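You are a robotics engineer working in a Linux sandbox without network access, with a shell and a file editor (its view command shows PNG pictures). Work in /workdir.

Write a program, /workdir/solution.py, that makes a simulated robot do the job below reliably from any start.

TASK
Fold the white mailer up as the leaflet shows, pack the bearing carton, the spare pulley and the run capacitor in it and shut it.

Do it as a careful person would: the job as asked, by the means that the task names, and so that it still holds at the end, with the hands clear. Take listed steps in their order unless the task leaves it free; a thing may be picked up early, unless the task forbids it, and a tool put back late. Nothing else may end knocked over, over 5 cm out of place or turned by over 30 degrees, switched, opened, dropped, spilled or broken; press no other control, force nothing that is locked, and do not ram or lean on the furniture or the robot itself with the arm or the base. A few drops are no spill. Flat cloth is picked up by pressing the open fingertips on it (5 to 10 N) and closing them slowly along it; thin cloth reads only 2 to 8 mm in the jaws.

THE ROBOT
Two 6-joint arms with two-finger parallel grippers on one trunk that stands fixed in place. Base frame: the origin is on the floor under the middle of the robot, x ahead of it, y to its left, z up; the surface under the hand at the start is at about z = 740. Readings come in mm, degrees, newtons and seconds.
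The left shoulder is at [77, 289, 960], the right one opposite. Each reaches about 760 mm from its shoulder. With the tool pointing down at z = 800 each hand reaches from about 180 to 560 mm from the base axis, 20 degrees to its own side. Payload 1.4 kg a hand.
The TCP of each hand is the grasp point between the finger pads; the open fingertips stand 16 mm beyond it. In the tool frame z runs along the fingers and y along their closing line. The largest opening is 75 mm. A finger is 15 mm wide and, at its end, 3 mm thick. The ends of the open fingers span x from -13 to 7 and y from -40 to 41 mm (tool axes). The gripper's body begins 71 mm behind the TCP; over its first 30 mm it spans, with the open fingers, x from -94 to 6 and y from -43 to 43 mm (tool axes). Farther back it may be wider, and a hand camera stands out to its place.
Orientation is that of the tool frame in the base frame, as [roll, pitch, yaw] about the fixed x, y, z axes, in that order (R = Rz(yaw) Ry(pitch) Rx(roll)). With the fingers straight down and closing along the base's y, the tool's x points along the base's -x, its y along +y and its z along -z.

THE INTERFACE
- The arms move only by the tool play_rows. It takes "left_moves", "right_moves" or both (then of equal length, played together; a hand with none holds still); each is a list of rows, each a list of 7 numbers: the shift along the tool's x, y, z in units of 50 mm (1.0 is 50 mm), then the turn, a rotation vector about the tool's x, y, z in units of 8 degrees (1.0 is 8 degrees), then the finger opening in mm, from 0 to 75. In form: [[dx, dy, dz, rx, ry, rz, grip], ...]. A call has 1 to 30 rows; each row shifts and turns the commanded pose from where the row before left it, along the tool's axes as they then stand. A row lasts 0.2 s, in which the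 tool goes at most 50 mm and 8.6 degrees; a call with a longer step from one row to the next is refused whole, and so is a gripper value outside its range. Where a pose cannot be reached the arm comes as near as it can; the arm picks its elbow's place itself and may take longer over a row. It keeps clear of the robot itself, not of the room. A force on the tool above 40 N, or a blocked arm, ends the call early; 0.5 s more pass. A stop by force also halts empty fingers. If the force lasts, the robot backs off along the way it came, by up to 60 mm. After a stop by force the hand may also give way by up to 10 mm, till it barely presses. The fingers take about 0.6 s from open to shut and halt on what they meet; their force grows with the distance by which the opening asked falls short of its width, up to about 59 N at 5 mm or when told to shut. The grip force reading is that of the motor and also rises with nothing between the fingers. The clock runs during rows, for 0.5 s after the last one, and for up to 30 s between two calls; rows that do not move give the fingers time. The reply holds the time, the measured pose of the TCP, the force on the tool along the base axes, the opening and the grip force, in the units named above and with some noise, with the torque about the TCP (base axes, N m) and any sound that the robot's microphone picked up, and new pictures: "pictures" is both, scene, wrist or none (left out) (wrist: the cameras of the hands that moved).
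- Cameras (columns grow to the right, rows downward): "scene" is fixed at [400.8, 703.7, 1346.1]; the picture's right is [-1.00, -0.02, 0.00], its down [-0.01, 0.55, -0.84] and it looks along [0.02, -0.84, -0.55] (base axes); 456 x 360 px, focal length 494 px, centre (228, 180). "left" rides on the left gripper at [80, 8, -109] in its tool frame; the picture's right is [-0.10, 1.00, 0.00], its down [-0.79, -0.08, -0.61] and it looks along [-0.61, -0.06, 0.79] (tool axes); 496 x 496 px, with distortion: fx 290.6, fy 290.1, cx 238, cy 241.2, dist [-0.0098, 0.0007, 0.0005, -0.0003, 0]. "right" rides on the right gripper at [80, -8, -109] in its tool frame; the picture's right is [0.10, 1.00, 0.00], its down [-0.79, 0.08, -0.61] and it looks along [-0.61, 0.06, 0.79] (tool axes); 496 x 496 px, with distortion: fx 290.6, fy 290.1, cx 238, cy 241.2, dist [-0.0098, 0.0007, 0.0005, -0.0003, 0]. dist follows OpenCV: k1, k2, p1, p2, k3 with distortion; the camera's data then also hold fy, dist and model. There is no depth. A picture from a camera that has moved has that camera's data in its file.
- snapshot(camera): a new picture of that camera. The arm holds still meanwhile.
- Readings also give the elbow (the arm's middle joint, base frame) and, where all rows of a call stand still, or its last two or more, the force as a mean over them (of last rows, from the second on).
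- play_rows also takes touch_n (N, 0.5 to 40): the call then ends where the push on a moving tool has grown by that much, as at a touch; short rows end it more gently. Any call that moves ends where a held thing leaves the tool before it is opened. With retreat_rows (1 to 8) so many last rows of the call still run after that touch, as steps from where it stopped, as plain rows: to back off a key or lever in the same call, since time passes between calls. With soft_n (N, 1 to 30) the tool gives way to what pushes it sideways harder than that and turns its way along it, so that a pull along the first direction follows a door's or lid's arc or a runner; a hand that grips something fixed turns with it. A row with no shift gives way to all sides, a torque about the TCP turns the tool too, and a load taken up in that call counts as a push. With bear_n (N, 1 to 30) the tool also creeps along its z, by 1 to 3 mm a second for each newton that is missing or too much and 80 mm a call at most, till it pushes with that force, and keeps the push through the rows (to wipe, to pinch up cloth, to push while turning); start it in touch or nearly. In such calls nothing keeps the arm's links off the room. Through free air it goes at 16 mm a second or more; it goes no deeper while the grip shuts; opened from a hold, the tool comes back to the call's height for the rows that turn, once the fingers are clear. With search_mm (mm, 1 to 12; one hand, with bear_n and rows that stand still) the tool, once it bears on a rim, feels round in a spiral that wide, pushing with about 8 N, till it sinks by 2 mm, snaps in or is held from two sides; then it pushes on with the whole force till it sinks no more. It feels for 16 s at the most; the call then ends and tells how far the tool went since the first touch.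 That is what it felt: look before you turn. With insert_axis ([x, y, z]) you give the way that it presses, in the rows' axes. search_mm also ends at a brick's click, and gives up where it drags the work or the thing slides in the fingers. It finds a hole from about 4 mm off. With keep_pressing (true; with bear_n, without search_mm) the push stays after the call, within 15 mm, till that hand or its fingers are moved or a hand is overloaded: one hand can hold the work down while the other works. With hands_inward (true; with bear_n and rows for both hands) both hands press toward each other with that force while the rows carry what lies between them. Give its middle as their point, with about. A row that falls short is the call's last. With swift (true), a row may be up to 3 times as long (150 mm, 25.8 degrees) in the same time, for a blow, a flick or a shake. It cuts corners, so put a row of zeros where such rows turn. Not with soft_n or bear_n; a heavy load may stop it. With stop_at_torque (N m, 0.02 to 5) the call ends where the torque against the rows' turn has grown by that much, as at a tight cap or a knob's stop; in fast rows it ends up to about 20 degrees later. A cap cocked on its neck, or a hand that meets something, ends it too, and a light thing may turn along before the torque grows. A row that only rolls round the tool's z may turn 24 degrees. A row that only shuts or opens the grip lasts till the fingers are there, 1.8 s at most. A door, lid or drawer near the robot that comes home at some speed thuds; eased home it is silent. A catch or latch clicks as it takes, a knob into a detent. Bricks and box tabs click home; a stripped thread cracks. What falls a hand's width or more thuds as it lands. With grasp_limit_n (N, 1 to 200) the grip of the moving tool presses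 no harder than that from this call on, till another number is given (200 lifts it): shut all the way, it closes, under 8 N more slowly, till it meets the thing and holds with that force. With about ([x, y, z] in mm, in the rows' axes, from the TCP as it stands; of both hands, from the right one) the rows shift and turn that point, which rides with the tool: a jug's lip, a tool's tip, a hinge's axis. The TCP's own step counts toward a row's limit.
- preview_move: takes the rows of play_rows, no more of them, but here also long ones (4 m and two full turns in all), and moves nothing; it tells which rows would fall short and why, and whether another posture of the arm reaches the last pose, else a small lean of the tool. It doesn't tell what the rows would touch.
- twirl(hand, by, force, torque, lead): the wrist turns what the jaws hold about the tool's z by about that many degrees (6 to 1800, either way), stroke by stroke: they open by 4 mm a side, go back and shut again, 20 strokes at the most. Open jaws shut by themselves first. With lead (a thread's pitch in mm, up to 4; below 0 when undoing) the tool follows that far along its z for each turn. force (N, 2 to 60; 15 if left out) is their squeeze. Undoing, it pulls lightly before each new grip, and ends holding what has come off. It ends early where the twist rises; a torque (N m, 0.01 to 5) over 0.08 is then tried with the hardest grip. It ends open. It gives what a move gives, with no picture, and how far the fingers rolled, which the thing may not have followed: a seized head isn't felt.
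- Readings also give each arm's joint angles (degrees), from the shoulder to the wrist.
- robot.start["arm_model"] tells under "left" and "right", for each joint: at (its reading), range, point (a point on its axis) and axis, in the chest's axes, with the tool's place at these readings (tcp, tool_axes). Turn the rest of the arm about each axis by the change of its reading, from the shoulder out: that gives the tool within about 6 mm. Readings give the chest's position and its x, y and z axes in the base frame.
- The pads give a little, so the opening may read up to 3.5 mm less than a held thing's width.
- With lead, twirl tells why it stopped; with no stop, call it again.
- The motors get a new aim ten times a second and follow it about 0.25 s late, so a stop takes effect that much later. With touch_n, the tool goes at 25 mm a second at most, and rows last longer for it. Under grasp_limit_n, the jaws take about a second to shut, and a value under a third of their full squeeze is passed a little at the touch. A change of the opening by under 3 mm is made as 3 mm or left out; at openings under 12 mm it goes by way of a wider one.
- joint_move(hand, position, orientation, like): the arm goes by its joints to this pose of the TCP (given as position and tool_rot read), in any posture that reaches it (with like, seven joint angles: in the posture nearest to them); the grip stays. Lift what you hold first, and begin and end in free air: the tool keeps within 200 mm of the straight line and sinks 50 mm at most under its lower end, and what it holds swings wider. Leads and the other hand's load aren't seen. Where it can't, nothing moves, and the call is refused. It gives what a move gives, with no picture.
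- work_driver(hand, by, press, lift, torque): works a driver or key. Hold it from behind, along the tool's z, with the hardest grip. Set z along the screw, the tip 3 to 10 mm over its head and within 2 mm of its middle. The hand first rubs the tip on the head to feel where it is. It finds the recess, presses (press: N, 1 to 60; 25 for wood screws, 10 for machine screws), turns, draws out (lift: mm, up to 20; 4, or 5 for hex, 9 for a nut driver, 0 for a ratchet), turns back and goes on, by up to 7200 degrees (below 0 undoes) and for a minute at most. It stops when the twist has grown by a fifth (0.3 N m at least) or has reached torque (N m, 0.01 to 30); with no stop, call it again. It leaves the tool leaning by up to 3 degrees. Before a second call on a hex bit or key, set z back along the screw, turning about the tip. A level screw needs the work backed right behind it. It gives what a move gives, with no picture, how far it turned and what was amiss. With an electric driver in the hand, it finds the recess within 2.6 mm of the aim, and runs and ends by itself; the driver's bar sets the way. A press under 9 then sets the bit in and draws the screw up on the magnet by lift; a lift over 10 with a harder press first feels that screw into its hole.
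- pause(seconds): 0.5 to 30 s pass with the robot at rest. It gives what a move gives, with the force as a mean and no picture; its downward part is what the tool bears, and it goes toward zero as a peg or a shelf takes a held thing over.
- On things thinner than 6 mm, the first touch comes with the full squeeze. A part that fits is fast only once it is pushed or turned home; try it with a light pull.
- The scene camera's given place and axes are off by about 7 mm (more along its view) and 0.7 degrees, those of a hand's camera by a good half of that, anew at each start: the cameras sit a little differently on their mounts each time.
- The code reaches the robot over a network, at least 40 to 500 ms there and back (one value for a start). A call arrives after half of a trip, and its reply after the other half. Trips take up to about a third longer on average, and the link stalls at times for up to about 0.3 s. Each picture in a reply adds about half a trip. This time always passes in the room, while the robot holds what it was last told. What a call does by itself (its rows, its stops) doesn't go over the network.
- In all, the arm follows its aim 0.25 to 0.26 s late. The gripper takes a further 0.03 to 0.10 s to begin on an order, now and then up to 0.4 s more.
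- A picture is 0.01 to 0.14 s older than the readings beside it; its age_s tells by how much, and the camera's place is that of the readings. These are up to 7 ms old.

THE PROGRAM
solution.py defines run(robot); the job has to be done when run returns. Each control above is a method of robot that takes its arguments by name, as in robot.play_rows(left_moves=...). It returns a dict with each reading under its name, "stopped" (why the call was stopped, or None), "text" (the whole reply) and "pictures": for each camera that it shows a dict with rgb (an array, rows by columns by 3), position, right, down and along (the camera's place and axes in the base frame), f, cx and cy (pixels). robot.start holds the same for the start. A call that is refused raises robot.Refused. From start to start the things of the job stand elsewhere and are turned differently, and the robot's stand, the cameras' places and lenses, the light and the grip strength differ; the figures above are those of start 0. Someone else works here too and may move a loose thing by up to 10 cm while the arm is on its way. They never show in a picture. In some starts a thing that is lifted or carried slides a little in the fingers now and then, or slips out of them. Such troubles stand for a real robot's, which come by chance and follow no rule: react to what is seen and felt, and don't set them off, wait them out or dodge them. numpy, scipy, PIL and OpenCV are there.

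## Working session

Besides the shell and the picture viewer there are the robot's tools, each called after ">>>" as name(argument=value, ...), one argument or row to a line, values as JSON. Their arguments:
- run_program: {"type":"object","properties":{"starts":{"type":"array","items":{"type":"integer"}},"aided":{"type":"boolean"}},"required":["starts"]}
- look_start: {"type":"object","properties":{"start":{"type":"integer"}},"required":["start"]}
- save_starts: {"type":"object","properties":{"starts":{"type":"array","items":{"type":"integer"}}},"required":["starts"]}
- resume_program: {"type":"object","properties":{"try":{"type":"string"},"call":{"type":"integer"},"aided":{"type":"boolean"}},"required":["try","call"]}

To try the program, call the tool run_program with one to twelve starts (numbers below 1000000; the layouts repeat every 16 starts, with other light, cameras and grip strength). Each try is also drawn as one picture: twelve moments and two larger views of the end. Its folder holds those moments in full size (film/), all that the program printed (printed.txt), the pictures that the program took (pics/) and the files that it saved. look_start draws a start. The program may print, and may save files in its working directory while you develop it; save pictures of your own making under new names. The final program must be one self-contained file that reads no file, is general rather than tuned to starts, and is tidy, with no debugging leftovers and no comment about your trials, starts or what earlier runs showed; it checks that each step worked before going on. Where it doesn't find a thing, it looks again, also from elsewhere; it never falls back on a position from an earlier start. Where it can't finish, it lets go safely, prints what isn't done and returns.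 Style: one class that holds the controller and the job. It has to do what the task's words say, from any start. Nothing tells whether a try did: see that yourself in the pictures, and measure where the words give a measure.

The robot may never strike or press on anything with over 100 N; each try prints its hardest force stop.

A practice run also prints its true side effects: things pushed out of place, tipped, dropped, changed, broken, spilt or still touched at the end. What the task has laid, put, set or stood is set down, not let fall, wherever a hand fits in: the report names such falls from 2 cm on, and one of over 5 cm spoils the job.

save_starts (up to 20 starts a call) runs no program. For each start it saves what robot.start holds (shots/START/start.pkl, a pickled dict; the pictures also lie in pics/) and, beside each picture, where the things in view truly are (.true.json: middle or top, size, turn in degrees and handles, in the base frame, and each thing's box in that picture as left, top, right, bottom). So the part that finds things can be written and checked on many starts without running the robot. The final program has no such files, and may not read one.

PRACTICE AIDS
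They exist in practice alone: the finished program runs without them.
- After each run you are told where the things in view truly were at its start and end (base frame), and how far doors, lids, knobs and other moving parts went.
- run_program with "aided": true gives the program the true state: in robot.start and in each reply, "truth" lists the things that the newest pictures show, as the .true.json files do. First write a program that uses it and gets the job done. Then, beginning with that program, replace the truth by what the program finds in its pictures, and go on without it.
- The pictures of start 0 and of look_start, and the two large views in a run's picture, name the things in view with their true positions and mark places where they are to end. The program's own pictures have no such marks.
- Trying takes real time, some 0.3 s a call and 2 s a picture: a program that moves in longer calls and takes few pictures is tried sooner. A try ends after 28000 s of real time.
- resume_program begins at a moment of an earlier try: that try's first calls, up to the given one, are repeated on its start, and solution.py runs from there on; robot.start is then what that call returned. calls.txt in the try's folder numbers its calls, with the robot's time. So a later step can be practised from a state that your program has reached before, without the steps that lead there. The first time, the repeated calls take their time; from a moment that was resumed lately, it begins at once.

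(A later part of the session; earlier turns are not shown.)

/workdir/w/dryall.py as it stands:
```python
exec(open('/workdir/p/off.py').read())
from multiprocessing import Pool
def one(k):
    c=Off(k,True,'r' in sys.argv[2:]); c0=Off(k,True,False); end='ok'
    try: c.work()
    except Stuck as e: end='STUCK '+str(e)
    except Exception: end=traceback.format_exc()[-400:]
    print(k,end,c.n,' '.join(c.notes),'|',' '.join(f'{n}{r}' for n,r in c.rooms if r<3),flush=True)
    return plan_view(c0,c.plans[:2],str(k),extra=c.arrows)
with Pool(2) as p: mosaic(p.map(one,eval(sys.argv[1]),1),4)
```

```bash
cd /workdir && (python3 w/dryall.py "range(16)" > w/dryall.out 2>&1 &) ; cat p/base.py p/ctl.py
```

```text
"""Fold the white mailer, pack the three parts in it and shut it.

Lengths are in mm, angles in degrees, forces in N.  The mailer's own frame has its origin in the
middle of the floor panel, X to the right, Y towards the lid and Z up.
"""
import re
from collections import namedtuple
from copy import copy
from functools import lru_cache, partial
from types import SimpleNamespace

import cv2
import numpy as np
from scipy.ndimage import map_coordinates
from scipy.optimize import least_squares
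from scipy.spatial.distance import cdist
from scipy.spatial.transform import Rotation

HANDS = ('left', 'right')
OTHER = {'left': 'right', 'right': 'left'}
SIDE = {'left': -1, 'right': 1}
TABLE = 740.0
CARD = 3.0
EX, EY, UP = np.eye(3)
ZERO = np.zeros(3)


# ---------------------------------------------------------------- rotations

def cos(a):
    return np.cos(np.radians(a))


def sin(a):
    return np.sin(np.radians(a))


def asin(value):
    return np.degrees(np.arcsin(np.clip(value, -1, 1)))


def unit(v):
    return np.asarray(v, float) / np.linalg.norm(v)


def cross(a, b):
    return np.array([a[1] * b[2] - a[2] * b[1], a[2] * b[0] - a[0] * b[2], a[0] * b[1] - a[1] * b[0]])


def turn(vector):
    """Matrix of a rotation vector."""
    return cv2.Rodrigues(np.radians(np.asarray(vector, float)))[0]


def turn_of(R):
    """Rotation vector of a matrix."""
    return Rotation.from_matrix(R).as_rotvec(degrees=True)


def axes(along, across):
    """Tool axes with the fingers pointing one way and closing as near as may be along another."""
    z = unit(along)
    y = unit(across - z * (across @ z))
    return np.array([cross(y, z), y, z]).T


def wrap(a):
    return (a + 180) % 360 - 180


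# ---------------------------------------------------------------- arms

SHOULDER = {'left': np.array([60, 300, 960.0]), 'right': np.array([60, -300, 960.0])}
PLANK = np.array([60, 0, 875]), np.eye(3), np.array([120, 410, 22])
JOINT_LOW = np.array([-148, -88, -75, -88, -88, -118.0])
JOINT_HIGH = np.array([148, 118, 85, 88, 88, 118.0])
STIFFNESS = np.array([65, 75, 60, 13, 11, 8.0])  # N m / rad
FLANGE = np.array([[0, 0, 1.0], [0, 1, 0], [-1, 0, 0]])
WRIST_TO_TCP = np.array([44, 0, 166.3])
TIP = np.array([-3, 0, 16.0])
CAMERA, BRACKET = np.array([80, 0, -109.0]), np.array([50, 0, -135.0])
OPEN = 75.0
HOP = 35.0

# How an arm differs from its readings: camera shift (3) and turn (3), joint offsets (6),
# shift (3) and tilt (2) of the arm's foot, sag of two wrist joints (2).
ERROR_MEAN = np.r_[np.zeros(17), 0.8, 1.7]
ERROR_SPREAD = np.array([2, 2, 2.5, .5, .5, .5, 1.5, 1, 1, 4, 2, 2, 15, 15, 10, .7, .7, .3, .4])
# The postures in which these errors show: lean ahead, lean to the left, roll.
SURVEY = ((20, 0, -90), (10, 25, -55), (35, -25, -35), (0, 0, 0), (10, -25, 45), (35, 20, 60), (20, 0, 90))

Chain = namedtuple('Chain', 'p R shoulder elbow forearm wrist pitch_axis wrist_axis')


def chain(hand, q):
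    """Forward kinematics."""
    yaw = turn(UP * q[0])
    side = yaw[:, 1]
    shoulder = SHOULDER[hand] + 20 * yaw[:, 0]
    elbow = shoulder + yaw @ turn(EY * q[1]) @ (0, 0, 264)
    forearm = elbow + yaw @ turn(EY * (q[1] + q[2])) @ (245, 0, 60)
    R = yaw @ turn(EY * (q[1] + q[2] + q[3]))
    wrist = forearm + 74 * R[:, 0]
    tool = R @ turn(UP * q[4]) @ turn(EX * q[5]) @ FLANGE
    return Chain(wrist + tool @ WRIST_TO_TCP, tool, shoulder, elbow, forearm, wrist, side, R[:, 2])


def joints(hand, p, R):
    """Inverse kinematics: the joint angles, and the mm by which the arm could stretch farther."""
    w = p - R @ WRIST_TO_TCP - SHOULDER[hand]
    yaw = np.degrees(np.arctan2(w[1], w[0]))
    M = turn(-UP * yaw) @ R @ FLANGE.T
    pitch = np.arctan2(-M[2, 0], M[0, 0])
    if pitch < -np.pi / 2:
        pitch += 2 * np.pi
    r = np.hypot(w[0], w[1]) - 20 - 74 * np.cos(pitch)
    z = w[2] + 74 * np.sin(pitch)
    upper, lower, span = 264.0, 252.24, np.hypot(r, z)
    bend = np.arccos(min(1, max(-1, (span ** 2 - upper ** 2 - lower ** 2) / (2 * upper * lower))))
    q1 = np.degrees(np.arctan2(r, z) - np.arctan2(lower * np.sin(bend), upper + lower * np.cos(bend)))
    q2 = np.degrees(bend) - 76.24
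    q4 = np.degrees(np.arcsin(min(1, max(-1, M[1, 0]))))
    q5 = np.degrees(np.arctan2(-M[1, 2], M[1, 1]))
    return np.array([yaw, q1, q2, np.degrees(pitch) - q1 - q2, q4, q5]), 512 - span


def give(hand, q, force, at):
    """Joint angles by which the aim must lead for the tool point `at` to push with a force."""
    c = chain(hand, q)
    point = c.p + c.R @ at
    hinges = ((UP, SHOULDER[hand]), (c.pitch_axis, c.shoulder), (c.pitch_axis, c.elbow), (c.pitch_axis, c.forearm),
              (c.wrist_axis, c.wrist), (c.R[:, 2], c.wrist))
    return np.degrees([cross(axis, point - on) @ force / 1000 for axis, on in hinges] / STIFFNESS)


def joint_errors(hand, q, error):
    """Offsets of the joints, with the sag of the wrist under the hand's weight."""
    c = chain(hand, q)
    centre = c.wrist + c.R @ (5, 0, 75)
    pitch = cross(0.7 * (centre - c.forearm) + 0.6 * (c.wrist - c.forearm), -UP) @ c.pitch_axis
    side = cross(0.7 * (centre - c.wrist), -UP) @ c.wrist_axis
    return error[6:12] + 9.81e-3 * np.array([0, 0, 0, error[17] * pitch, error[18] * side, 0])


def true_pose(hand, q, error):
    """Where the tool truly is at these joint readings."""
    c = chain(hand, q + joint_errors(hand, q, error))
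    foot, tilt = SHOULDER[hand] - 40 * UP, turn((error[15], error[16], 0))
    return tilt @ (c.p - foot) + foot + error[12:15], tilt @ c.R


def reading_for(hand, p, R, error):
    """The joint readings at which the tool truly is at a pose, and the stretch that is left."""
    foot, tilt = SHOULDER[hand] - 40 * UP, turn((error[15], error[16], 0))
    q, stretch = joints(hand, tilt.T @ (p - foot - error[12:15]) + foot, tilt.T @ R)
    return q - joint_errors(hand, q - error[6:12], error), stretch


def camera_pose(hand, q, error, mount):
    """Where a hand's camera truly is; `mount` is its given place and axes in the tool frame."""
    p, R = true_pose(hand, q, error)
    return p + R @ (mount[0] + error[:3]), R @ mount[1] @ turn(error[3:6])


def reach(point):
    """The distance from the nearer shoulder."""
    return min(np.linalg.norm(point - shoulder) for shoulder in SHOULDER.values())


def finger_balls():
    """One finger as balls (x, y, z, radius) in the tool frame, its pad at y = 0."""
    balls = []
    for height, count in ((2, 2), (9, 3), (18, 3), (29, 4), (42, 4), (57, 4)):
        r = 1.5 + 0.177 * height
        balls += [(x, r, 16 - height, r) for x in np.linspace(7 - r, r - 13 - height, count)]
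    return np.array(balls)


FINGER = finger_balls()
NOTHING = np.zeros((0, 4))
FINGERS = 2 * len(FINGER)
HAND = np.array([(x, y, -87, 19) for x in (-76, -44, -12) for y in (-25, 0, 25)]
                + [(-44, 0, -118, 33), (-44, 0, -145, 33), (*CAMERA, 19), (50, 0, -114, 12), (20, 0, -118, 14)])


def arm_balls(hand, p, R, grip):
    """The whole arm as balls (x, y, z, radius): fingers, hand, wrist, forearm."""
    c = chain(hand, joints(hand, p, R)[0])
    finger = FINGER + (0, grip / 2, 0, 0)
    tool = np.vstack([finger, finger * (1, -1, 1, 1), HAND])
    tool[:, :3] = tool[:, :3] @ R.T + p
    links = [(*c.wrist, 36), (*c.wrist + 62 * c.wrist_axis, 34), (*(c.wrist + c.forearm) / 2, 36), (*c.forearm, 38)]
    links += [(*(c.forearm + (c.elbow - c.forearm) * t), 36) for t in (0.2, 0.4, 0.6, 0.8, 1)]
    return np.vstack([tool, links])


def body_balls(hand, q):
    """The upper arm, and its half of the plank that it stands on, as balls."""
    c = chain(hand, q)
    upper = [(*(c.shoulder + (c.elbow - c.shoulder) * t), 45) for t in np.arange(-0.2, 1.1, 0.15)]
    return np.array(upper + [(x, -SIDE[hand] * y, 875, 30) for x in range(-40, 161, 40) for y in range(20, 400, 37)])


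# ---------------------------------------------------------------- the mailer

Panel = namedtuple('Panel', 'parent hinge out outline')


def blank():
    """The panels as they lie in the flat blank: parent, a point of the crease, the way out, outline."""
    def rectangle(x0, x1, y0, y1):
        return [(x0, y0), (x1, y0), (x1, y1), (x0, y1)]

    corner = [(77.6, 237), (77.6, 273), (74.8, 283.5), (67, 291.3), (56.5, 294.2)]
    panels = {
        'floor': (None, (0, 0), (0, 0), rectangle(-93.3, 93.3, -59, 59)),
        'front': ('floor', (0, -59), (0, -1), rectangle(-90, 90, -121.6, -59)),
        'back': ('floor', (0, 59), (0, 1), rectangle(-90, 90, 59, 121.9)),
        'lid': ('back', (0, 121.9), (0, 1), rectangle(-82, 82, 121.9, 237)),
        'tuck': ('lid', (0, 237), (0, 1), corner + [(-x, y) for x, y in corner[::-1]]),
    }
    ear = [(90, 62), (144.5, 66), (144.5, 104.5), (119.7, 118), (90, 120.2)]
    wing = [(82, 124.5), (96, 128.2), (106.5, 135), (117.5, 146), (126.2, 157.7), (136.1, 173.5), (136.1, 211.8), (82, 231)]
    for side, s in SIDE.items():
        for name, parent, x, outline in (
                ('front ear', 'front', 90, [(x, -y) for x, y in ear]),
                ('back ear', 'back', 90, ear),
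                ('outer', 'floor', 93.3, rectangle(93.3, 156.3, -60.3, 60.3)),
                ('top', f'{side} outer', 156.3, rectangle(156.3, 163.1, -56.4, 56.4)),
                ('inner', f'{side} top', 163.1, [(163.1, -56.2), (224, -53.2), (224, 53.2), (163.1, 56.2)]),
                ('wing', 'lid', 82, wing)):
            panels[f'{side} {name}'] = (parent, (s * x, 0), (s, 0), [(s * x, y) for x, y in outline])
    result = {}
    for name, (parent, hinge, out, outline) in panels.items():
        outline = np.array(outline, float)
        if cv2.contourArea(outline.astype('f4'), True) < 0:
            outline = outline[::-1]
        result[name] = Panel(parent, np.r_[hinge, 0.0], np.r_[out, 0.0], outline)
    return result


def borders(outline, count=10):
    """A convex outline as lines (nx, ny, offset) with the outside positive."""
    step = np.roll(outline, -1, 0) - outline
    normal = step[:, ::-1] * (1, -1) / np.linalg.norm(step, axis=1)[:, None]
    return np.resize(np.c_[normal, -np.sum(normal * outline, 1)], (count, 3))


PANELS = blank()
INDEX = {name: i for i, name in enumerate(PANELS)}
BORDERS = np.array([borders(panel.outline) for panel in PANELS.values()])
# A shape is the mailer's place on the table, its tilt (right side up), whether it has tipped onto its back (0 or 1)
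# and the angle of each crease.
SIDE_PARTS = ('outer', 'top', 'inner', 'front ear', 'back ear')
PLACE, CREASES = ('x', 'y', 'yaw'), tuple(PANELS)[1:]
FLAT = dict.fromkeys([*PLACE, 'tilt', 'tipped', *CREASES], 0.0)


@lru_cache(512)
def _frames(values):
    shape = dict(zip(FLAT, values))
    yaw, tilt, tip = turn(UP * shape['yaw']), turn(-EY * shape['tilt']), turn(-EX * shape['back'] * shape['tipped'])
    side, back = -EX * 93.3 * np.sign(shape['tilt']), PANELS['back'].hinge
    Rs = [yaw @ tilt @ tip]
    ts = [yaw @ (side - tilt @ side + back - tip @ back) + (shape['x'], shape['y'], TABLE + CARD / 2)]
    for name, panel in list(PANELS.items())[1:]:
        R, t = Rs[INDEX[panel.parent]], ts[INDEX[panel.parent]]
        fold = turn(cross(panel.out, UP) * shape[name])
        Rs.append(R @ fold)
        ts.append(t + R @ (panel.hinge - fold @ panel.hinge))
    return np.array(Rs), np.array(ts)


def frames(shape):
    """For all panels, the turns and shifts that take blank coordinates to the base frame."""
    return _frames(tuple(shape[name] for name in FLAT))


def frame(shape, name):
    Rs, ts = frames(shape)
    return Rs[INDEX[name]], ts[INDEX[name]]


def panel_gaps(shape, points):
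    """Distances (panels by points) from the card."""
    Rs, ts = frames(shape)
    local = (points[None] - ts[:, None]) @ Rs
    outside = (local[..., :2] @ BORDERS[..., :2].transpose(0, 2, 1) + BORDERS[:, None, :, 2]).max(2)
    return np.hypot(np.maximum(outside, 0), local[..., 2]) - CARD / 2


def block_gaps(points, centre, R, half):
    """Signed distances from a block."""
    d = np.abs((points - centre) @ R) - half
    return np.linalg.norm(np.maximum(d, 0), axis=1) + np.minimum(d.max(1), 0)


# The parts: half their size with and without what stands out, their place in the mailer, the turns at which
# the jaws may take them, whether they are round, and how much blue and white print tell for or against them.
Part = namedtuple('Part', 'half body slot turns round blue printed')
PARTS = {'bearing carton': Part(np.array([25, 25, 9]), np.array([25, 25, 9]), (-34, -9), range(0, 360, 90), False, 1, 0),
         'spare pulley': Part(np.array([24, 24, 9.5]), np.array([24, 24, 9.5]), (18, 31), range(0, 360, 45), True, -1, -1),
         'run capacitor': Part(np.array([24, 22, 10]), np.array([24, 16, 10]), (33, -20), (0, 180), False, -1, 1)}

# A stage of the work: the mailer's place that suits the arms best (its mirror image is as good), by how much that may
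# be missed, how x follows yaw and yaw follows y, the spot that the fingers need, and how far out the wrist goes.
Stage = namedtuple('Stage', 'place slack skew spot wrist')
FRONT = Stage((360, -150, -135), (25, 120, 100), (0, 0), (0, -125), 0)
EARS = Stage((366, -170, -138), (17, 90, 11), (0, 0.22), (170, 85), 200)
WALLS = Stage((392, -150, -97), (25, 50, 8), (-2.5, 0), (255, 0), 395)
LID = Stage((398, -130, -97), (25, 35, 9), (0, 0), (90, 0), 280)

# A waypoint: true pose of the TCP, opening, the force to push with, the tool point that pushes,
# how the mailer's shape then differs from the present one, and what else the fingers may touch there.
Key = namedtuple('Key', 'p R grip force at change touch', defaults=[()])

# A move with free values: `make(flip, *values)` gives its waypoints, each range is (lowest, liked best, highest),
# `touch` names what the fingers may touch, `hints` are values that were found good before, and `twins` would do as well.
Move = namedtuple('Move', 'hand make ranges touch flips hints twins', defaults=[(), (1, -1), (), ()])


def key_at(point, R, grip, force=ZERO, at=TIP, change=None):
    """The waypoint that puts the tool point `at` on a point."""
    return Key(point - R @ at, R, grip, force, np.asarray(at, float), change or {})


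def backed(key, distance=0.0, up=0.0):
    """The waypoint drawn back along the fingers and raised, pushing on nothing."""
    return key._replace(p=key.p - key.R[:, 2] * distance + UP * up, force=ZERO)


def between(keys, step, angle=5, force=3, grip=8):
    """Waypoints in small steps from the first key on through the others."""
    path = []
    for a, b in zip(keys, keys[1:]):
        w = turn_of(a.R.T @ b.R)
        count = int(np.ceil(max(1, np.linalg.norm(b.p - a.p) / step, np.linalg.norm(w) / angle,
                                np.linalg.norm(b.force - a.force) / force, abs(b.grip - a.grip) / grip)))
        for t in np.arange(1, count + 1) / count:
            path.append(b._replace(p=a.p + (b.p - a.p) * t, R=a.R @ turn(w * t), grip=a.grip + (b.grip - a.grip) * t,
                                   force=a.force + (b.force - a.force) * t))
    return path


class Stuck(Exception):
    """A step could not be done."""


class MailerJob:
    """The controller of both arms and the job that they do."""

    def __init__(self, robot):
        self.robot = robot
        self.reply = robot.start
        self.random = np.random.default_rng(0)
        self.error = {hand: ERROR_MEAN.copy() for hand in HANDS}
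        self.command = {hand: self.read_pose(hand) for hand in HANDS}
        self.key = {hand: self.here(hand, OPEN) for hand in HANDS}
        self.squeezing = dict.fromkeys(HANDS, False)
        self.clicks = self.body_margin = 0
        self.mount = {}
        for hand in HANDS:
            (p, R), picture = self.read_pose(hand), robot.start['pictures'][hand]
            self.mount[hand] = (picture['position'] - p) @ R, R.T @ camera_axes(picture)
        self.scene = robot.start['pictures']['scene']['position'], camera_axes(robot.start['pictures']['scene'])
        self.tint = dict.fromkeys([*HANDS, 'scene'], 0.03)
        self.shape, self.doubt = dict(FLAT), dict.fromkeys(FLAT, 0.0)
        self.room, self.blocks = None, {}
        self.watching, self.seen_from = dict.fromkeys(HANDS), dict.fromkeys(HANDS)
        self.latched, self.packed, self.cramped = [], set(), []

    # ------------------------------------------------------------ readings

    def read_pose(self, hand):
        R = Rotation.from_euler('xyz', self.reply[f'{hand}_tool_rot'], degrees=True).as_matrix()
        return np.array(self.reply[f'{hand}_position'], float), R

    def read_joints(self, hand):
        return joints(hand, *self.read_pose(hand))[0]

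    def here(self, hand, grip=None):
        """Where the hand truly is, as a waypoint."""
        p, R = true_pose(hand, self.read_joints(hand), self.error[hand])
        return Key(p, R, self.key[hand].grip if grip is None else grip, ZERO, TIP, {})

    def gap(self, hand):
        return self.reply[f'{hand}_finger_gap']

    def place(self):
        return {name: self.shape[name] for name in PLACE}

    def spot(self):
        return np.array([self.shape[name] for name in PLACE])

    def shaped(self, change):
        return {**self.shape, **change}

    def on(self, panel, point, change={}):
        """A point of a panel, given as in the flat blank, in the base frame."""
        R, t = frame(self.shaped(change), panel)
        return R @ point + t

    # ------------------------------------------------------------ moving

    def aim(self, hand, key):
        """The joint angles to command for a waypoint, and the degrees of room that the joints have left."""
        rest, stretch = reading_for(hand, key.p, key.R, self.error[hand])
        q = rest + give(hand, rest, key.force, key.at) if key.force.any() else rest
        aimed = chain(hand, q)
        points = np.array([aimed.p + aimed.R @ CAMERA, aimed.p + aimed.R @ BRACKET, aimed.wrist, aimed.forearm])
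        body = (block_gaps(points, *PLANK) - (34, 26, 62, 58)).min() - self.body_margin
        room = min((np.minimum(q, rest) - JOINT_LOW).min(), (JOINT_HIGH - np.maximum(q, rest)).min())
        return np.clip(q, JOINT_LOW, JOINT_HIGH), min(room, stretch / 2, (q[2] + 68) / 2, body / 2)

    def rows(self, hand, path):
        """Rows for play_rows along a path, and the waypoint that each one heads for."""
        rows, heads = [], []
        p, R = self.command[hand]
        for i, key in enumerate(path):
            goal = chain(hand, self.aim(hand, key)[0])
            w = turn_of(R.T @ goal.R)
            count = int(np.ceil(max(1, np.linalg.norm(goal.p - p) / 48, np.linalg.norm(w) / 8.4)))
            shift, w = (goal.p - p) / count, w / count
            grip = 0 if self.squeezing[hand] else np.clip(key.grip, 0, OPEN)
            for _ in range(count):
                rows.append([float(v) for v in (*(R.T @ shift / 50), *(w / 8), grip)])
                p, R = p + shift, R @ turn(w)
                heads.append((i, p, R))
        return rows, heads

    def call(self, control, **arguments):
        try:
            self.reply = {**self.reply, **getattr(self.robot, control)(**arguments)}
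        except self.robot.Refused as refusal:
            raise Stuck(f'{control} was refused: {refusal}') from None
        self.clicks += sum(heard.count('click') for heard in re.findall('heard:.*', self.reply['text']))

    def anchor(self, hand):
        """Give the arm an aim that is known exactly: the pose that it has."""
        self.command[hand] = self.read_pose(hand)
        self.key[hand] = self.here(hand)
        try:
            self.call('joint_move', hand=hand, position=self.reply[f'{hand}_position'],
                      orientation=self.reply[f'{hand}_tool_rot'], like=self.reply[f'{hand}_joint angles'])
        except Stuck:
            pass

    def recover(self, hand):
        """A stop makes both arms drop their aims; take them up again, and let the other hand push as before."""
        other, key = OTHER[hand], self.key[OTHER[hand]]
        self.anchor(hand)
        self.command[other] = self.read_pose(other)
        if key.force.any():
            rows, heads = self.rows(other, between([self.here(other), key], 8))
            self.call('play_rows', **{f'{other}_moves': rows[:30]})
            self.command[other] = self.read_pose(other) if self.reply['stopped'] else heads[:30][-1][1:]

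    def play(self, hand, path, again=0, **options):
        """Follow a path, going on `again` times after a stop, and then passing over what is out of reach.

        Returns False where a force or the arm's reach ended it.
        """
        rows, heads = self.rows(hand, path)
        self.watching[hand] = None
        for first in range(0, len(rows), 30):
            part = heads[first:first + 30]
            self.call('play_rows', **{f'{hand}_moves': rows[first:first + 30]}, **options)
            self.key[hand], self.command[hand] = path[part[-1][0]], part[-1][1:]
            text = self.reply['text']
            if self.reply['stopped'] or 'out of reach' in text:
                self.recover(hand)
                self.body_margin = min(10, self.body_margin + 2 * ("robot's body" in text))
                row = re.search(r'(?:in|can:) row (\d+)', text)
                again -= 0.2 if 'left the tool' in text else 1
                if not row or again <= -1:
                    return False
                rest = path[part[min(int(row[1]), len(part)) - 1][0]:]
                return self.play(hand, rest[3 * ('out of reach' in text):] or rest[-1:], again, **options)
        return True

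    def move(self, hand, keys, step=8, hold=0, **options):
        """Go through waypoints in straight lines, and stay for some rows at the last."""
        path = between([self.key[hand], *keys], step)
        return self.play(hand, path + path[-1:] * hold, **options)

    def catch_up(self, hand, start=ZERO):
        """Make up for the way by which the arm trails its aim, beyond what it did at the start."""
        key = self.key[hand]
        lag = (key.p + start - self.here(hand).p) * (1, 1, 0)
        if 5 < np.linalg.norm(lag) < 45:
            self.move(hand, [key._replace(p=key.p + lag)], hold=1)

    def squeeze(self, hand, force):
        """Shut the jaws and keep them squeezing; returns the opening at which they halt."""
        self.squeezing[hand] = True
        self.play(hand, [self.key[hand]], grasp_limit_n=force)
        self.play(hand, [self.key[hand]] * 2)
        self.key[hand] = self.key[hand]._replace(grip=self.gap(hand))
        return self.gap(hand)

    def let_go(self, hand, keys, **options):
        """Stop squeezing, and go through waypoints."""
        self.squeezing[hand] = False
        return self.move(hand, keys, again=2, **options)

    # ------------------------------------------------------------ planning

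    def arm(self, hand):
        return arm_balls(hand, self.key[hand].p, self.key[hand].R, self.key[hand].grip)

    def clearance(self, hand, key, other, touch=()):
        """The least gap between the arm and anything that it is not meant to touch; `other` is the other arm."""
        balls = arm_balls(hand, key.p, key.R, key.grip)
        if self.squeezing[hand] and key.grip > 30:
            balls = np.vstack([balls, (*key.p + 10 * key.R[:, 2], 34)])
        points, radii = balls[:, :3], balls[:, 3]
        card = panel_gaps(self.shaped(key.change), points) - radii
        table = points[:, 2] - radii - TABLE
        touch = (*touch, *key.touch)
        for name in touch:
            if name == 'table' or name in INDEX:
                (table if name == 'table' else card[INDEX[name]])[:FINGERS] = 99
        gaps = [card.min(), table.min(), (block_gaps(points, *PLANK) - radii).min() - 8]
        gaps += [(block_gaps(points, *block) - radii).min() for name, block in self.blocks.items() if name not in touch]
        return min(*gaps, (cdist(points, other[:, :3]) - radii[:, None] - other[:, 3]).min(initial=999) - 25)

    def plan(self, move, tries=90, other=NOTHING):
        """The best free values of a move: their cost, the room that they leave, and the values themselves."""
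        hand, (low, liked, high) = move.hand, np.array(move.ranges, float).T

        def judge(flip, values):
            keys = move.make(flip, *values)
            rooms = np.array([self.aim(hand, key)[1] for key in keys])
            gaps = np.array([self.clearance(hand, key, other, move.touch) for key in keys])
            cost = np.sum(np.maximum(7 - rooms, 0) ** 2) + np.sum(np.maximum(12 - gaps, 0) ** 2) / 4
            cost += 8 * np.sum(np.maximum(2 - rooms, 0) ** 2 + np.maximum(2 - gaps, 0) ** 2)
            cost += 30 * np.sum(((values - liked) / (high - low + 1e-9)) ** 2)
            return cost, min(rooms.min(), gaps.min() + 4), (flip, *values)

        def improved(best, spreads):
            for spread in spreads:
                if best[0] > 1:
                    flip, *values = best[2]
                    step = self.random.normal(0, spread, len(low)) * (high - low) * (self.random.random(len(low)) < 0.7)
                    best = min(best, judge(flip, np.clip(values + step, low, high)))
            return best

        found = [judge(flip, liked) for flip in move.flips] + [judge(hint[0], np.array(hint[1:])) for hint in move.hints]
        if min(found)[0] > 1:
            found = [improved(best, np.geomspace(0.6, 0.2, tries // 3)) for best in sorted(found)[:4]]
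        return improved(min(found), np.geomspace(0.25, 0.02, tries))

    def choose(self, move, avoid=NOTHING):
        """The best values of a move, clear of the other arm."""
        return self.best_values(move, np.vstack([self.arm(OTHER[move.hand]), avoid]))

    def best_values(self, move, other):
        """The best values of a move; where none leave room, notes the mailer's place as cramped and raises Stuck."""
        best = self.plan(move, other=other)
        if best[1] < 2:
            best = min(best, self.plan(move, 300, other))
        if best[1] < 0:
            if move.touch:
                self.cramped.append((move, self.spot()))
            raise Stuck(f'the {move.hand} hand has no room')
        return best[2]

    def easiest(self, build):
        """For the hand that can do a move more easily: the cost, the room, and the move with its best values."""
        ((cost, room, values), move), (_, twin) = sorted((self.plan(move, 45), move) for move in map(build, HANDS))
        return cost, room, move._replace(hints=[values], twins=[twin])

    def make_way(self, move):
        """Take the other hand out of the way of a move."""
        values = move.hints[0] if move.hints else self.plan(move, 45)[2]
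        self.watch(OTHER[move.hand], np.vstack([arm_balls(move.hand, *key[:3])[FINGERS:] for key in move.make(*values)]))
        return move._replace(hints=[values])

    def easier(self, build):
        return self.make_way(self.easiest(build)[2])

    def route(self, hand, goal):
        """A path through free air to a waypoint, by the joints."""
        def key_of(q):
            return goal._replace(force=ZERO, change={}, touch=(), **dict(zip('pR', true_pose(hand, q, self.error[hand]))))

        def line(a, b, step):
            count = int(np.abs((b - a) * (1.3, 1.3, 1, .7, .6, .4)).max() / step) + 1
            return [a + (b - a) * t for t in np.arange(1, count + 1) / count]

        other = self.arm(OTHER[hand])
        ends = [self.aim(hand, key._replace(force=ZERO))[0] for key in (self.key[hand], goal)]
        tight = [self.clearance(hand, key_of(q), other) - 2 for q in ends]

        def free(a, b):
            for q in line(a, b, 2.5):
                need = min(15, *(gap + np.abs(q - end).max() * 0.7 for gap, end in zip(tight, ends)))
                if self.clearance(hand, key_of(q), other) < need:
                    return False
            return True

        trees = [[(ends[0],)], [(ends[1],)]]
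        nodes = ends if free(*ends) else None
        for attempt in range(600):
            if nodes is not None:
                break
            grown, far = trees[attempt % 2], trees[1 - attempt % 2]
            branch = grown[self.random.integers(len(grown))]
            step = self.random.normal(0, 1, 6) * (12, 12, 12, 18, 18, 25) + (0, -8, -4, 4, 0, 0) + (far[0][0] - branch[-1]) * 0.2
            q = np.clip(branch[-1] + step, JOINT_LOW + (60, 30, 12, 6, 20, 6), JOINT_HIGH - (60, 6, 6, 6, 20, 6))
            if free(branch[-1], q):
                grown.append((*branch, q))
                near = min(far, key=lambda other: np.abs(other[-1] - q).sum())
                if free(q, near[-1]):
                    nodes = [*grown[-1], *near[::-1]][::1 - 2 * (attempt % 2)]
        if nodes is None:
            raise Stuck(f'the {hand} hand finds no free way')
        path, i = [], 0
        while i < len(nodes) - 1:
            j = next(j for j in range(len(nodes) - 1, i, -1) if j == i + 1 or free(nodes[i], nodes[j]))
            path += [key_of(q) for q in line(nodes[i], nodes[j], 3.5)]
            i = j
        return path

    def travel(self, hand, goal):
        for _ in range(3):
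            if self.play(hand, self.route(hand, goal)):
                return
            self.move(hand, [backed(self.key[hand], 15, 15)])
        raise Stuck(f'the {hand} arm is stopped on its way')
```

```bash
cd /workdir && sed -n 1,420p p/job.py
```

```text
    # ------------------------------------------------------------ folding a flap that lies on the table

    def pinch_key(self, flap, flips, spot, pitch, r, z, roll, grip, press=0.0, share=0.0):
        """The jaws astride a crease: the inner fingertip r beyond it and z over the table, rolled inward.

        That finger presses the parent panel down; the outer one bears a share of the force.
        """
        panel = PANELS[flap]
        R, t = frame(self.shape, 'floor')
        (flip, side), out = flips, R @ panel.out
        crease = R @ (panel.hinge + side * spot * np.abs(cross(panel.out, UP))) + t - UP * CARD / 2
        tool = turn(cross(out, UP) * roll) @ axes(-UP, flip * out) @ turn(EY * pitch)
        tip = np.array([-3 - 7 * np.clip(pitch / 5, -1, 1), -flip * (grip / 2 + 3 * np.clip(roll / 10, 0, 1)), 16])
        key = key_at(crease + out * r + UP * z, tool, grip, -UP * press, tip)
        return key._replace(at=tip * (1, 1 - 2 * share, 1))

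    def pinching(self, hand, flap):
        def make(flip, spot, pitch, top):
            return [self.pinch_key(flap, flip, spot, pitch, *pose) for pose in (
                (-20, 75, 2, OPEN), (-10, 3, -2, OPEN, 20), (-15, 3, 48, 55, 20), (-55, 3, 2, OPEN, 20), (-55, 3, top, 12, 20))]

        spots = (28, 35, 60) if flap == 'front' else (78, 85, 92)
        flips = [(flip, side) for flip in (1, -1) for side in (1, -1)[:1 + (flap == 'front')]]
        return Move(hand, make, [spots, (-25, 0, 25), (36, 48, 48)], ('table', *PANELS), flips)

    def prise(self, hand, key, length, angle):
        """Pinch a low flap's edge against the anchored finger and roll the hand, which bends it up."""
        edge, height = length * cos(angle) + 1.5 * sin(angle), length * sin(angle)
        anchor, start, top = OPEN - edge - 4.5, np.interp(angle, (5, 15), (-2.3, 2)), 20 if angle < 3 else 48
        self.move(hand, [key(-anchor, height + 25, start, OPEN), key(-anchor, 4, start, OPEN),
                         key(-anchor, 3, start, OPEN, 20, 0.125 * (angle < 7))], hold=1)
        gap = self.squeeze(hand, 14)
        if gap > edge - 8:
            anchor, rise = max(gap - edge, 0), height - gap * sin(start)
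            gaps = np.arange(5, gap + 0.1, 0.5)

            def rolled(a):
                reach = np.hypot(gaps * cos(a) - rise * sin(a) - anchor, gaps * sin(a) + rise * cos(a))
                return key(-anchor, 3, a, gaps[np.abs(reach - length).argmin()], 20)

            self.move(hand, [rolled(a) for a in (*np.linspace(start, top, 7)[1:], top, *np.linspace(top, min(top, 25), 4))])
            start = 20
        self.let_go(hand, [key(-anchor, 3, start, OPEN, 20), key(-anchor, 6, start / 2, OPEN), key(-20, 75, 2, OPEN)])

    def close_over(self, hand, key, length, angle, top):
        """With one finger anchored, draw a raised flap up and over with the other, while the hand rolls up to an angle.

        The flap's edge sticks on the pad until it meets it steeply, so at first the hand rolls along with it.
        """
        anchor = min(OPEN - length * cos(angle) - 1.5 * sin(angle) - 4, length + 3)
        goal = min(163, 90 + top + asin((anchor * cos(top) - 3) / length) if anchor > 25 else 128)
        self.move(hand, [key(-anchor, length * sin(angle) + 20, 2, OPEN), key(-anchor, 4, 2, OPEN),
                         key(-anchor, 3, 2, OPEN, 20)], hold=1)
        rolls, keys = np.linspace(2, top, 9), []
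        bends = np.minimum(asin(sin(angle) + anchor / length * sin(rolls)), max(angle, 65))
        for roll, b in (*zip(rolls, bends), *((top, b) for b in np.linspace(bends[-1], goal - top, 7)[1:])):
            beyond = length * cos(b) + 1.5 * sin(b) if b < 90 else (1.5 + anchor * sin(roll) * cos(b)) / sin(b)
            keys.append(key(-anchor, 3, roll, min(OPEN, anchor * cos(roll) + beyond + 1.5 * sin(roll)), 20))
        self.move(hand, keys, hold=2, grasp_limit_n=20)
        self.let_go(hand, [key(-anchor, 3, top - 10, max(45, keys[-1].grip), 20), key(-anchor, 3, 10, OPEN, 20),
                           key(-anchor, 6, 2, OPEN), key(-anchor, 75, 2, OPEN), key(-20, 75, 2, OPEN)])

    def fold_lying(self, flap):
        """Bend a flap whose parent lies on the table farther up."""
        if flap != 'front':
            self.settle(EARS)
        elif self.easiest(lambda hand: self.pinching(hand, flap))[1] < 3:
            self.settle(FRONT)
        panel, move = PANELS[flap], self.easier(lambda hand: self.pinching(hand, flap))
        length = ((panel.outline - panel.hinge[:2]) @ panel.out[:2]).max()
        *stance, top = self.approach(move, flap)
        key, angle = partial(self.pinch_key, flap, *stance), max(self.shape[flap], 0)
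        self.expect({flap: angle + 12 if angle < 27 else min(angle + 25, 82)}, 15)
        if angle < 27:
            self.prise(move.hand, key, length, angle)
        else:
            self.close_over(move.hand, key, length, angle, top)
        self.observe(move.hand, flap)

    # ------------------------------------------------------------ holding the card by its faces

    def grip_key(self, panel, point, come, flip, grip, change={}, force=ZERO):
        """The fingertips on both faces of a panel; `come` is the side that they come from, as an angle in the blank."""
        R, t = frame(self.shaped(change), panel)
        return key_at(R @ (*point, 0) + t, axes(-R @ (cos(come), sin(come), 0), flip * R[:, 2]), grip, force, TIP, change)

    def take(self, move, *needed, thickness=CARD):
        """Shut the jaws on a panel at a move's second waypoint; returns the waypoints from that one on."""
        first, *keys = move.make(*self.approach(move, *needed))
        self.expect({}, 0)
        self.move(move.hand, [keys[0]._replace(grip=first.grip, force=ZERO)], hold=1)
        if not max(0.8, thickness - 4) < self.squeeze(move.hand, 200) < thickness + 3:
            raise Stuck(f'the {move.hand} hand did not catch the card')
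        return keys

    def leave(self, hand, opening=40):
        """Let a panel go and draw the hand back."""
        key = self.key[hand]._replace(grip=opening, force=ZERO)
        self.let_go(hand, [self.key[hand]._replace(force=ZERO), key, key, backed(key, 55)], step=15)
        self.expect({}, 0)

    def overbending(self, hand):
        def make(flip, spot, slant, depth, ahead):
            keys = [self.grip_key('front', (spot, depth - 121.6), slant - 90, flip, 3, {'front': a}, -UP * push)
                    for a, push in np.linspace((self.shape['front'] + ahead, 1), (160, 3), 8)]
            aside = keys[0].R[:, 1] * flip * max(0, 63 * sin(ahead) - 27)
            astride = keys[0]._replace(p=keys[0].p - aside, grip=OPEN, force=ZERO, change={})
            return [backed(astride, 50), astride, *keys]

        return Move(hand, make, [(-60, 0, 60), (-50, 0, 50), (20, 30, 32), (0, 5, 42)], ('front',))

    def raise_front(self):
        """Prise the front wall up; once the fingers fit round it, overbend it so that it springs back upright."""
        _, room, move = self.easiest(self.overbending) if self.shape['front'] > 19 else (0, 0, None)
        if room < 2:
            if self.shape['front'] < 60:
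                return self.fold_lying('front')
            self.settle(EARS)
            move = self.easiest(self.overbending)[2]
        move = self.make_way(move)
        hand, (_, astride, *keys) = move.hand, move.make(*self.approach(move, 'front'))
        self.expect({'front': 75, 'left front ear': -5, 'right front ear': -5, **self.place()}, 15)
        self.move(hand, [astride], hold=1)
        self.move(hand, keys[:1], grasp_limit_n=200)
        if not 0.8 < self.squeeze(hand, 200) < 9:
            raise Stuck('the front wall was not caught')
        self.move(hand, keys[1:], hold=2)
        self.move(hand, [key for key in keys[::-1] if key.change['front'] > 78])
        self.leave(hand)
        self.observe(hand, 'front')

    def lifting(self, hand, goals):
        s, ear = SIDE[hand], f'{hand} back ear'

        def make(flip, slant, end, goal):
            start = self.shape['back'] * (1 - self.shape['tipped']), self.shape[ear], 3
            keys = [self.grip_key(ear, (s * (120 - slant / 12), 82 + slant / 6), 90 - s * (90 - slant), flip, 3,
                                  {'back': a, ear: e, 'tipped': 0}, -UP * push)
                    for a, e, push in np.linspace(start, (goal, end, 4), 7)]
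            return [backed(keys[0], 55)._replace(grip=48, change={}), *keys]

        return Move(hand, make, [(-20, 0.8 * self.shape['back'] + 10, 80), (76, 86, 90), goals], (ear,))

    def tilt_back(self):
        """Turn the back wall up by one of its folded ears, so far that the lid's weight does not tip the mailer over."""
        self.settle(EARS)
        if self.shape['back'] <= 34 or self.shape['tipped']:
            self.bend_back(self.easier(self.tilting))

    def tilting(self, hand):
        return self.lifting(hand, (70 if self.shape['back'] < 20 else 88, 95, 95))

    def bend_back(self, move):
        hand, keys = move.hand, self.take(move, *move.touch)
        self.move(hand, keys[1:], hold=2)
        self.move(hand, [key for key in keys[::-1] if key.change['back'] > 0.45 * keys[-1].change['back']], again=2)
        self.expect({**keys[-1].change, 'back': 40}, 12)
        self.leave(hand)
        self.expect({'back': 36, **self.place()}, 14)
        self.observe(hand, 'back', *move.touch)

    def raise_back(self, hand):
        """Turn the tilted back wall upright by its ear, and keep holding it."""
        keys = self.take(self.make_way(self.lifting(hand, (90, 90, 90))), 'back', f'{hand} back ear')
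        self.move(hand, keys[1:], hold=2)
        self.expect(keys[-1].change, 6)
        self.steady(hand)

    def holding_front(self, hand):
        s = SIDE[hand]

        def make(flip, spot, slant):
            first, held = (self.grip_key('front', (s * spot, -97), s * slant - 90, flip, *rest)
                           for rest in ((48,), (3, {'front': 86}, -UP * 8)))
            return [backed(first, 55), first, held]

        return Move(hand, make, [(20, 55, 65), (-10, 25, 50)], ('front',))

    def steady(self, hand, press=8.0, **change):
        """With the hand that holds the mailer, press it down, and tilt it or lean its back wall."""
        key, (R0, t0), (R1, t1) = self.key[hand], frame(self.shape, 'back'), frame(self.shaped(change), 'back')
        self.move(hand, [key._replace(p=R1 @ R0.T @ (key.p - t0) + t1, R=R1 @ R0.T @ key.R, force=-UP * press)], hold=1)
        self.shape.update(change)

    def sliding(self, hand, place):
        def make(flip, spot, slant):
            keys = [self.grip_key('front', (spot, -97), slant - 90, flip, 3, dict(zip(PLACE, p), front=self.shape['front'] + 2))
                    for p in np.linspace(self.spot(), place, 5)]
            return [backed(keys[0], 55)._replace(grip=48), *keys]

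        return Move(hand, make, [(-60, 0, 60), (-45, 0, 45)], ('front',))

    def slide(self, place):
        """Slide the mailer to a place, or halfway, by its front wall or, where that does not stand, with a fingertip on it.

        Returns whether there was room to.
        """
        panel = 'back' if self.shape['tipped'] else 'floor' if self.shape['front'] < 60 else 'front'
        for goal in (place, (place + self.spot()) / 2):
            point = self.on(panel, (*PANELS[panel].outline.mean(0), CARD / 2), dict(zip(PLACE, goal)))
            _, room, move = self.easiest(lambda hand: self.sliding(hand, goal) if panel == 'front' else self.dragging(hand, panel, point))
            if room > 0:
                break
        else:
            return False
        if panel == 'front':
            self.move(move.hand, self.take(self.make_way(move), 'front')[1:], step=10, hold=2)
            self.catch_up(move.hand)
            self.leave(move.hand)
        else:
            self.draw_along(self.make_way(move))
        self.expect(dict(zip(PLACE, goal)), 12)
        self.observe(move.hand)
        return True

    def way_gaps(self, stage, places, points):
        """Gaps (places by points) that the mailer leaves on its way to each place, and there the fingers beside it."""
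        cells = grid(UP * (TABLE + 8), np.eye(3), 400, 5)
        card = panel_gaps(self.shaped(dict.fromkeys(PLACE, 0.0)), cells.reshape(-1, 3)).min(0).reshape(cells.shape[:2])
        busy = np.minimum(card, np.hypot(np.abs(cells[..., 0]) - stage.spot[0], cells[..., 1] - stage.spot[1]) - 25)
        gaps = []
        for t in np.linspace(1, 0.125, 8):
            x, y, yaw = (t * places + (1 - t) * self.spot()).T[..., None]
            local = (points @ (1, 1j, 0) - x - 1j * y) * np.exp(-1j * np.radians(yaw))
            gaps.append(look_up(card if t < 1 else busy, np.stack([local.real, local.imag], -1) / 5 + 80, 999) + 8 * (t < 1))
        return np.min(gaps, 0)

    def work_place(self, stage, immovable):
        """The best place for a stage of the work, which may be the present one, and the parts that are in the way."""
        room, here = self.room, self.spot()
        places = np.vstack([here, np.mgrid[300:450:8, -330:300:15, -168:-40:4].reshape(3, -1).T])
        if self.shape['front'] < 60 or self.shape['tipped']:
            places[:, 2] = here[2]
        misses = np.array([places, places * (1, -1, -1) - (0, 0, 180)]) - stage.place
        misses[..., [0, 2]] -= misses[..., [2, 1]] * stage.skew
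        cost = np.sum((misses / stage.slack) ** 2, 2).min(0)
        cost[1:] += 2.5 + np.linalg.norm((places[1:] - here) * (1, 1, 3), axis=1) / 250

        def in_room(points):
            spots = places[:, :2] @ (1, 1j) + np.exp(1j * np.radians(places[:, 2])) * (np.array(points) @ (1, 1j))[:, None]
            spots = (spots - room.origin @ (1, 1j, 0)) / (room.R[:, 0] @ (1, 1j, 0))
            return spots.real, spots.imag

        Rs, ts = frames(self.shaped(dict.fromkeys(PLACE, 0.0)))
        corners = np.vstack([panel.outline @ R[:, :2].T + t for R, t, panel in zip(Rs, ts, PANELS.values())])
        corners = corners[cv2.convexHull(corners[:, :2].astype('f4'), returnPoints=False).ravel()]
        x, y = in_room(corners[:, :2])
        y = y - 0.2 * (corners[:, 2:] - TABLE)
        x[:, 0] = y[:, 0] = 0
        wrist = in_room([(stage.wrist, 0)])
        beyond = [x - room.right, np.minimum(y - room.back - 2, np.maximum(x - room.board + 20, y - room.back - 150)),
                  room.front - in_room(PANELS['floor'].outline)[1], (wrist[0] + 45 - room.right) / 2, (wrist[1] + 35 - room.back) / 2]
        cost += sum(np.maximum(distance.max(0) / 4, 0) ** 2 for distance in beyond)
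        parts = [part for part in PARTS if part in self.blocks]
        hit = self.way_gaps(stage, places, np.reshape([self.blocks[part][0] for part in parts], (-1, 3))) < 40
        cost += hit @ np.array([40 if part in immovable else 3 for part in parts])

        def shun(place):
            cost[np.linalg.norm((places - place) * (1, 1, 2.5), axis=1) < 20] += 15

        for _, place in self.cramped:
            shun(place)
        choices = []
        for _ in range(25):
            choices.append((places[cost.argmin()], [part for part, hits in zip(parts, hit[cost.argmin()]) if hits]))
            if self.suits(*choices[-1]):
                return choices[-1]
            shun(choices[-1][0])
        return choices[0]

    def suits(self, place, cleared):
        """Whether the moves that have lacked room would have it at a place, once some parts are out of the way."""
        shape, blocks = self.shape, self.blocks
        self.shape, self.blocks = self.shaped(dict(zip(PLACE, place))), {name: blocks[name] for name in blocks if name not in cleared}
        moves = [move for move, _ in self.cramped if all(name in self.blocks for name in move.touch if name in PARTS)]
        roomy = all(any(self.plan(way, 45)[1] > 2 for way in (move, *move.twins)) for move in moves[-2:])
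        self.shape, self.blocks = shape, blocks
        return roomy

    def settle(self, stage):
        """See to it that the mailer lies level where the hands can do a stage of the work, with no part in their way."""
        immovable = set()
        for _ in range(9):
            self.search()
            place, in_way = self.work_place(stage, immovable)
            _, room, move = self.easiest(self.tilting) if self.shape['tipped'] else (0, 0, None)
            if room > 1:
                self.bend_back(self.make_way(move))
            elif self.clear_way(stage, place, in_way):
                immovable.clear()
            elif not immovable.issuperset(in_way):
                immovable.update(in_way)
            elif np.linalg.norm((place - self.spot()) * (1, 1, 2.5)) < 11 or not self.slide(place):
                return

    def clear_way(self, stage, place, in_way):
        """Move a part out of the mailer's way or, while the lid is still flat, a far one nearer; returns whether one was."""
        reaches = {part: reach(self.blocks[part][0]) for part in PARTS if part in self.blocks}
        for part in sorted(reaches, key=reaches.get):
            if part in in_way or (stage is EARS and self.shape['back'] < 10 and reaches[part] > 645):
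                spots = [spot for spot in self.free_spots(part, stage, place) if part in in_way or reach(spot) < reaches[part] - 30]
                if any(self.drag(part, spot, 0) for spot in spots):
                    return True
        return False

    # ------------------------------------------------------------ ears, wings and side walls

    def sweeping(self, hand, flap):
        panel, wing = PANELS[flap], 'wing' in flap
        heights, leans, reach = ((178, 192, 205), (20, 55, 90), 175) if wing else ((-100, -92, -85), (-20, 10, 70), 150)

        def make(flip, height, lean, nod):
            R, t = frame(self.shape, panel.parent)
            out, inward, up = R @ panel.out, R[:, 2], R[:, 1] * np.sign(height)
            hinge = R @ (panel.hinge + EY * height) + t
            tool = axes(inward * sin(nod) - (up * cos(lean) + out * sin(lean)) * cos(nod), flip * inward)

            def key(angle, radius, grip, push):
                force = (inward * cos(angle) - out * sin(angle)) * push
                return key_at(hinge + (out * cos(angle) + inward * sin(angle)) * radius, tool, grip, force,
                              TIP + EY * flip * grip / 2, {flap: max(self.shape[flap], angle + 10)})

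            start = np.clip(self.shape[flap], -35, 70) - 42
            keys = [key(a, 40, OPEN, np.clip(a / 80, 0, 1.3)) for a in np.linspace(start, 118, 7)]
            shut, wide = key(reach, 36, 36 * sin(reach) + 6, 0)._replace(touch=(panel.parent,)), key(125, 42, OPEN, 0)
            return [backed(keys[0], 50), *keys, shut, wide, backed(wide, 60)._replace(change={flap: 95})]

        return Move(hand, make, [heights, leans, (-25, 0, 25)], (flap,))

    def fold_round(self, hand, flap):
        """While the other hand holds its parent, sweep a standing flap round with one finger and squeeze it flat."""
        holder = OTHER[hand]
        keys = self.take(self.make_way(self.holding_lid(holder, 0) if 'wing' in flap else self.holding_front(holder)))
        self.move(holder, keys[1:], hold=1)
        self.expect(keys[-1].change, 4)
        self.observe(hand)
        move = self.sweeping(hand, flap)
        first, *keys, wide, last = move.make(*self.choose(move))
        self.travel(hand, first)
        self.expect({flap: 85}, 30)
        self.move(hand, keys, hold=3, grasp_limit_n=200)
        self.move(hand, [wide, last])
        self.leave(holder)
        self.watch(hand)
        self.observe(holder, flap)

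    def rolling(self, hand):
        """Lifting a side flap by its inner wall or, if it has been bent before, by its outer one, and rolling it over."""
        s, (outer, top, inner, *ears) = SIDE[hand], (f'{hand} {part}' for part in SIDE_PARTS)
        panel, under = (outer, 141) if self.shape[top] + self.shape[inner] > 35 else (inner, 203)

        def bent(wall, bend):
            angles = {outer: wall, top: bend / 2, inner: bend / 2}
            return {**{name: max(angle, self.shape[name] * (panel == outer)) for name, angle in angles.items()}, **dict.fromkeys(ears, 90)}

        def make(flip, spot, low_lean, low_pitch, pitch):
            floor, centre = frame(self.shape, 'floor')

            def key(point, lean, nod, grip, change, force=ZERO):
                tool = axes(floor @ (-s * sin(lean) * cos(nod), sin(nod), -cos(lean) * cos(nod)),
                            floor @ (flip * s * cos(lean), 0, -flip * sin(lean)))
                return key_at(point, tool, grip, force, TIP - EY * flip * (grip / 2 + 1.5), change)

            keys = [key(floor @ (s * (under + x), spot, z) + centre, low_lean, low_pitch, 0, {'tilt': s * 8})
                    for x, z in ((52, 25), (35, 8), (1, 8))]
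            for wall, bend, push in ((25, 10, 0.5), (50, 20, 1), (85, 20, 2)):
                R, t = frame(self.shaped(bent(wall, bend)), panel)
                keys.append(key(R @ (s * under, spot, -3) + t, low_lean, low_pitch, 0, bent(wall, bend), R[:, 2] * push))
            for x, z, low, bend, push in ((66, 88, 38, 35, 3), (52, 72, 34, 80, 3), (64, 62, 34, 95, 6), (52, 52, 32, 110, 4),
                                          (62, 36, 30, 140, 4), (71, 25, 25, 160, 3)):
                lean = np.degrees(np.arctan2(z - low, 95 - x))
                keys.append(key(floor @ (s * x, spot, z) + centre, lean, pitch + (low_pitch - pitch) * lean / 60,
                                np.hypot(z - low, 95 - x) - 1.5, bent(90, bend), -UP * push - floor[:, 0] * s * 2 * (lean > 0)))
            keys += [key(floor @ (s * x, spot, z) + centre, 0, pitch, grip, bent(90, 180), -UP * push)
                     for x, z, grip, push in ((83.5, 25, 10, 2), (83.5, 25, 10, 10), (72, 25, 34, 0), (60, 90, 60, 0))]
            return keys + [key(floor @ (s * 72, spot, z) + centre, 55, low_pitch, 0, bent(90, 180), -UP * push)
                           for z, push in ((88, 0), (63, 13))]

        spots = (-20, 0, 20) if self.latched else (24, 34, 40)
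        return Move(hand, make, [spots, (49, 53, 65), (-10, 20, 55), (0, 28, 55)], (outer, top, inner, 'table', *ears))

    def roll_side(self, hand):
        """While the other hand holds the mailer, get a finger under a side flap, and push it up and over the ears.

        The first time, the back wall leans back meanwhile, so that the flap does not jam under the edge of its ear,
        and the finger pushes near the back, in line with the holding hand, so that the mailer does not swing round.
        """
        s, holder, move = SIDE[hand], OTHER[hand], self.rolling(hand)
        self.observe(hand)
        keys, upright = move.make(*self.choose(move)), self.shape['back']
        self.travel(hand, keys[0])
        self.expect({f'{hand} outer': 45, f'{hand} top': 25, f'{hand} inner': 25}, 30)
        self.steady(holder, 3, tilt=s * 8, back=upright - 6 * (not self.latched))
        self.move(hand, keys[1:3], again=1)
        self.steady(holder, tilt=0.0)
        self.move(hand, keys[3:6], step=5, grasp_limit_n=200)
        outward = frame(self.shape, 'floor')[0][:, 0] * s
        for _ in range(3):
            for i, key in enumerate(keys[6:12]):
                self.move(hand, [key], hold=1, grasp_limit_n=200)
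                if i == 1 and self.shape['back'] != upright:
                    self.steady(holder, back=upright)
            self.seat_tabs(hand, *keys[12:])
            if self.clicks:
                self.latched.append(hand)
                self.clicks = 0
                self.shape.update(keys[-1].change, front=88, back=89)
                self.doubt.update(dict.fromkeys(keys[-1].change, 2))
                return
            self.move(hand, [keys[-2]._replace(p=keys[-2].p + outward * 50),
                             keys[6]._replace(p=keys[6].p + outward * 55, force=ZERO)], step=15)
        raise Stuck(f'the tabs of the {hand} wall do not catch')

    def seat_tabs(self, hand, shut, pressed, wide, above, over, on_top):
        """Squeeze a rolled side wall, stroke it down and press on its top, which makes its tabs click into the floor."""
        for _ in range(2):
            self.move(hand, [shut])
            if self.squeeze(hand, 200) < 5.5:
                self.let_go(hand, [wide, above], step=15)
```

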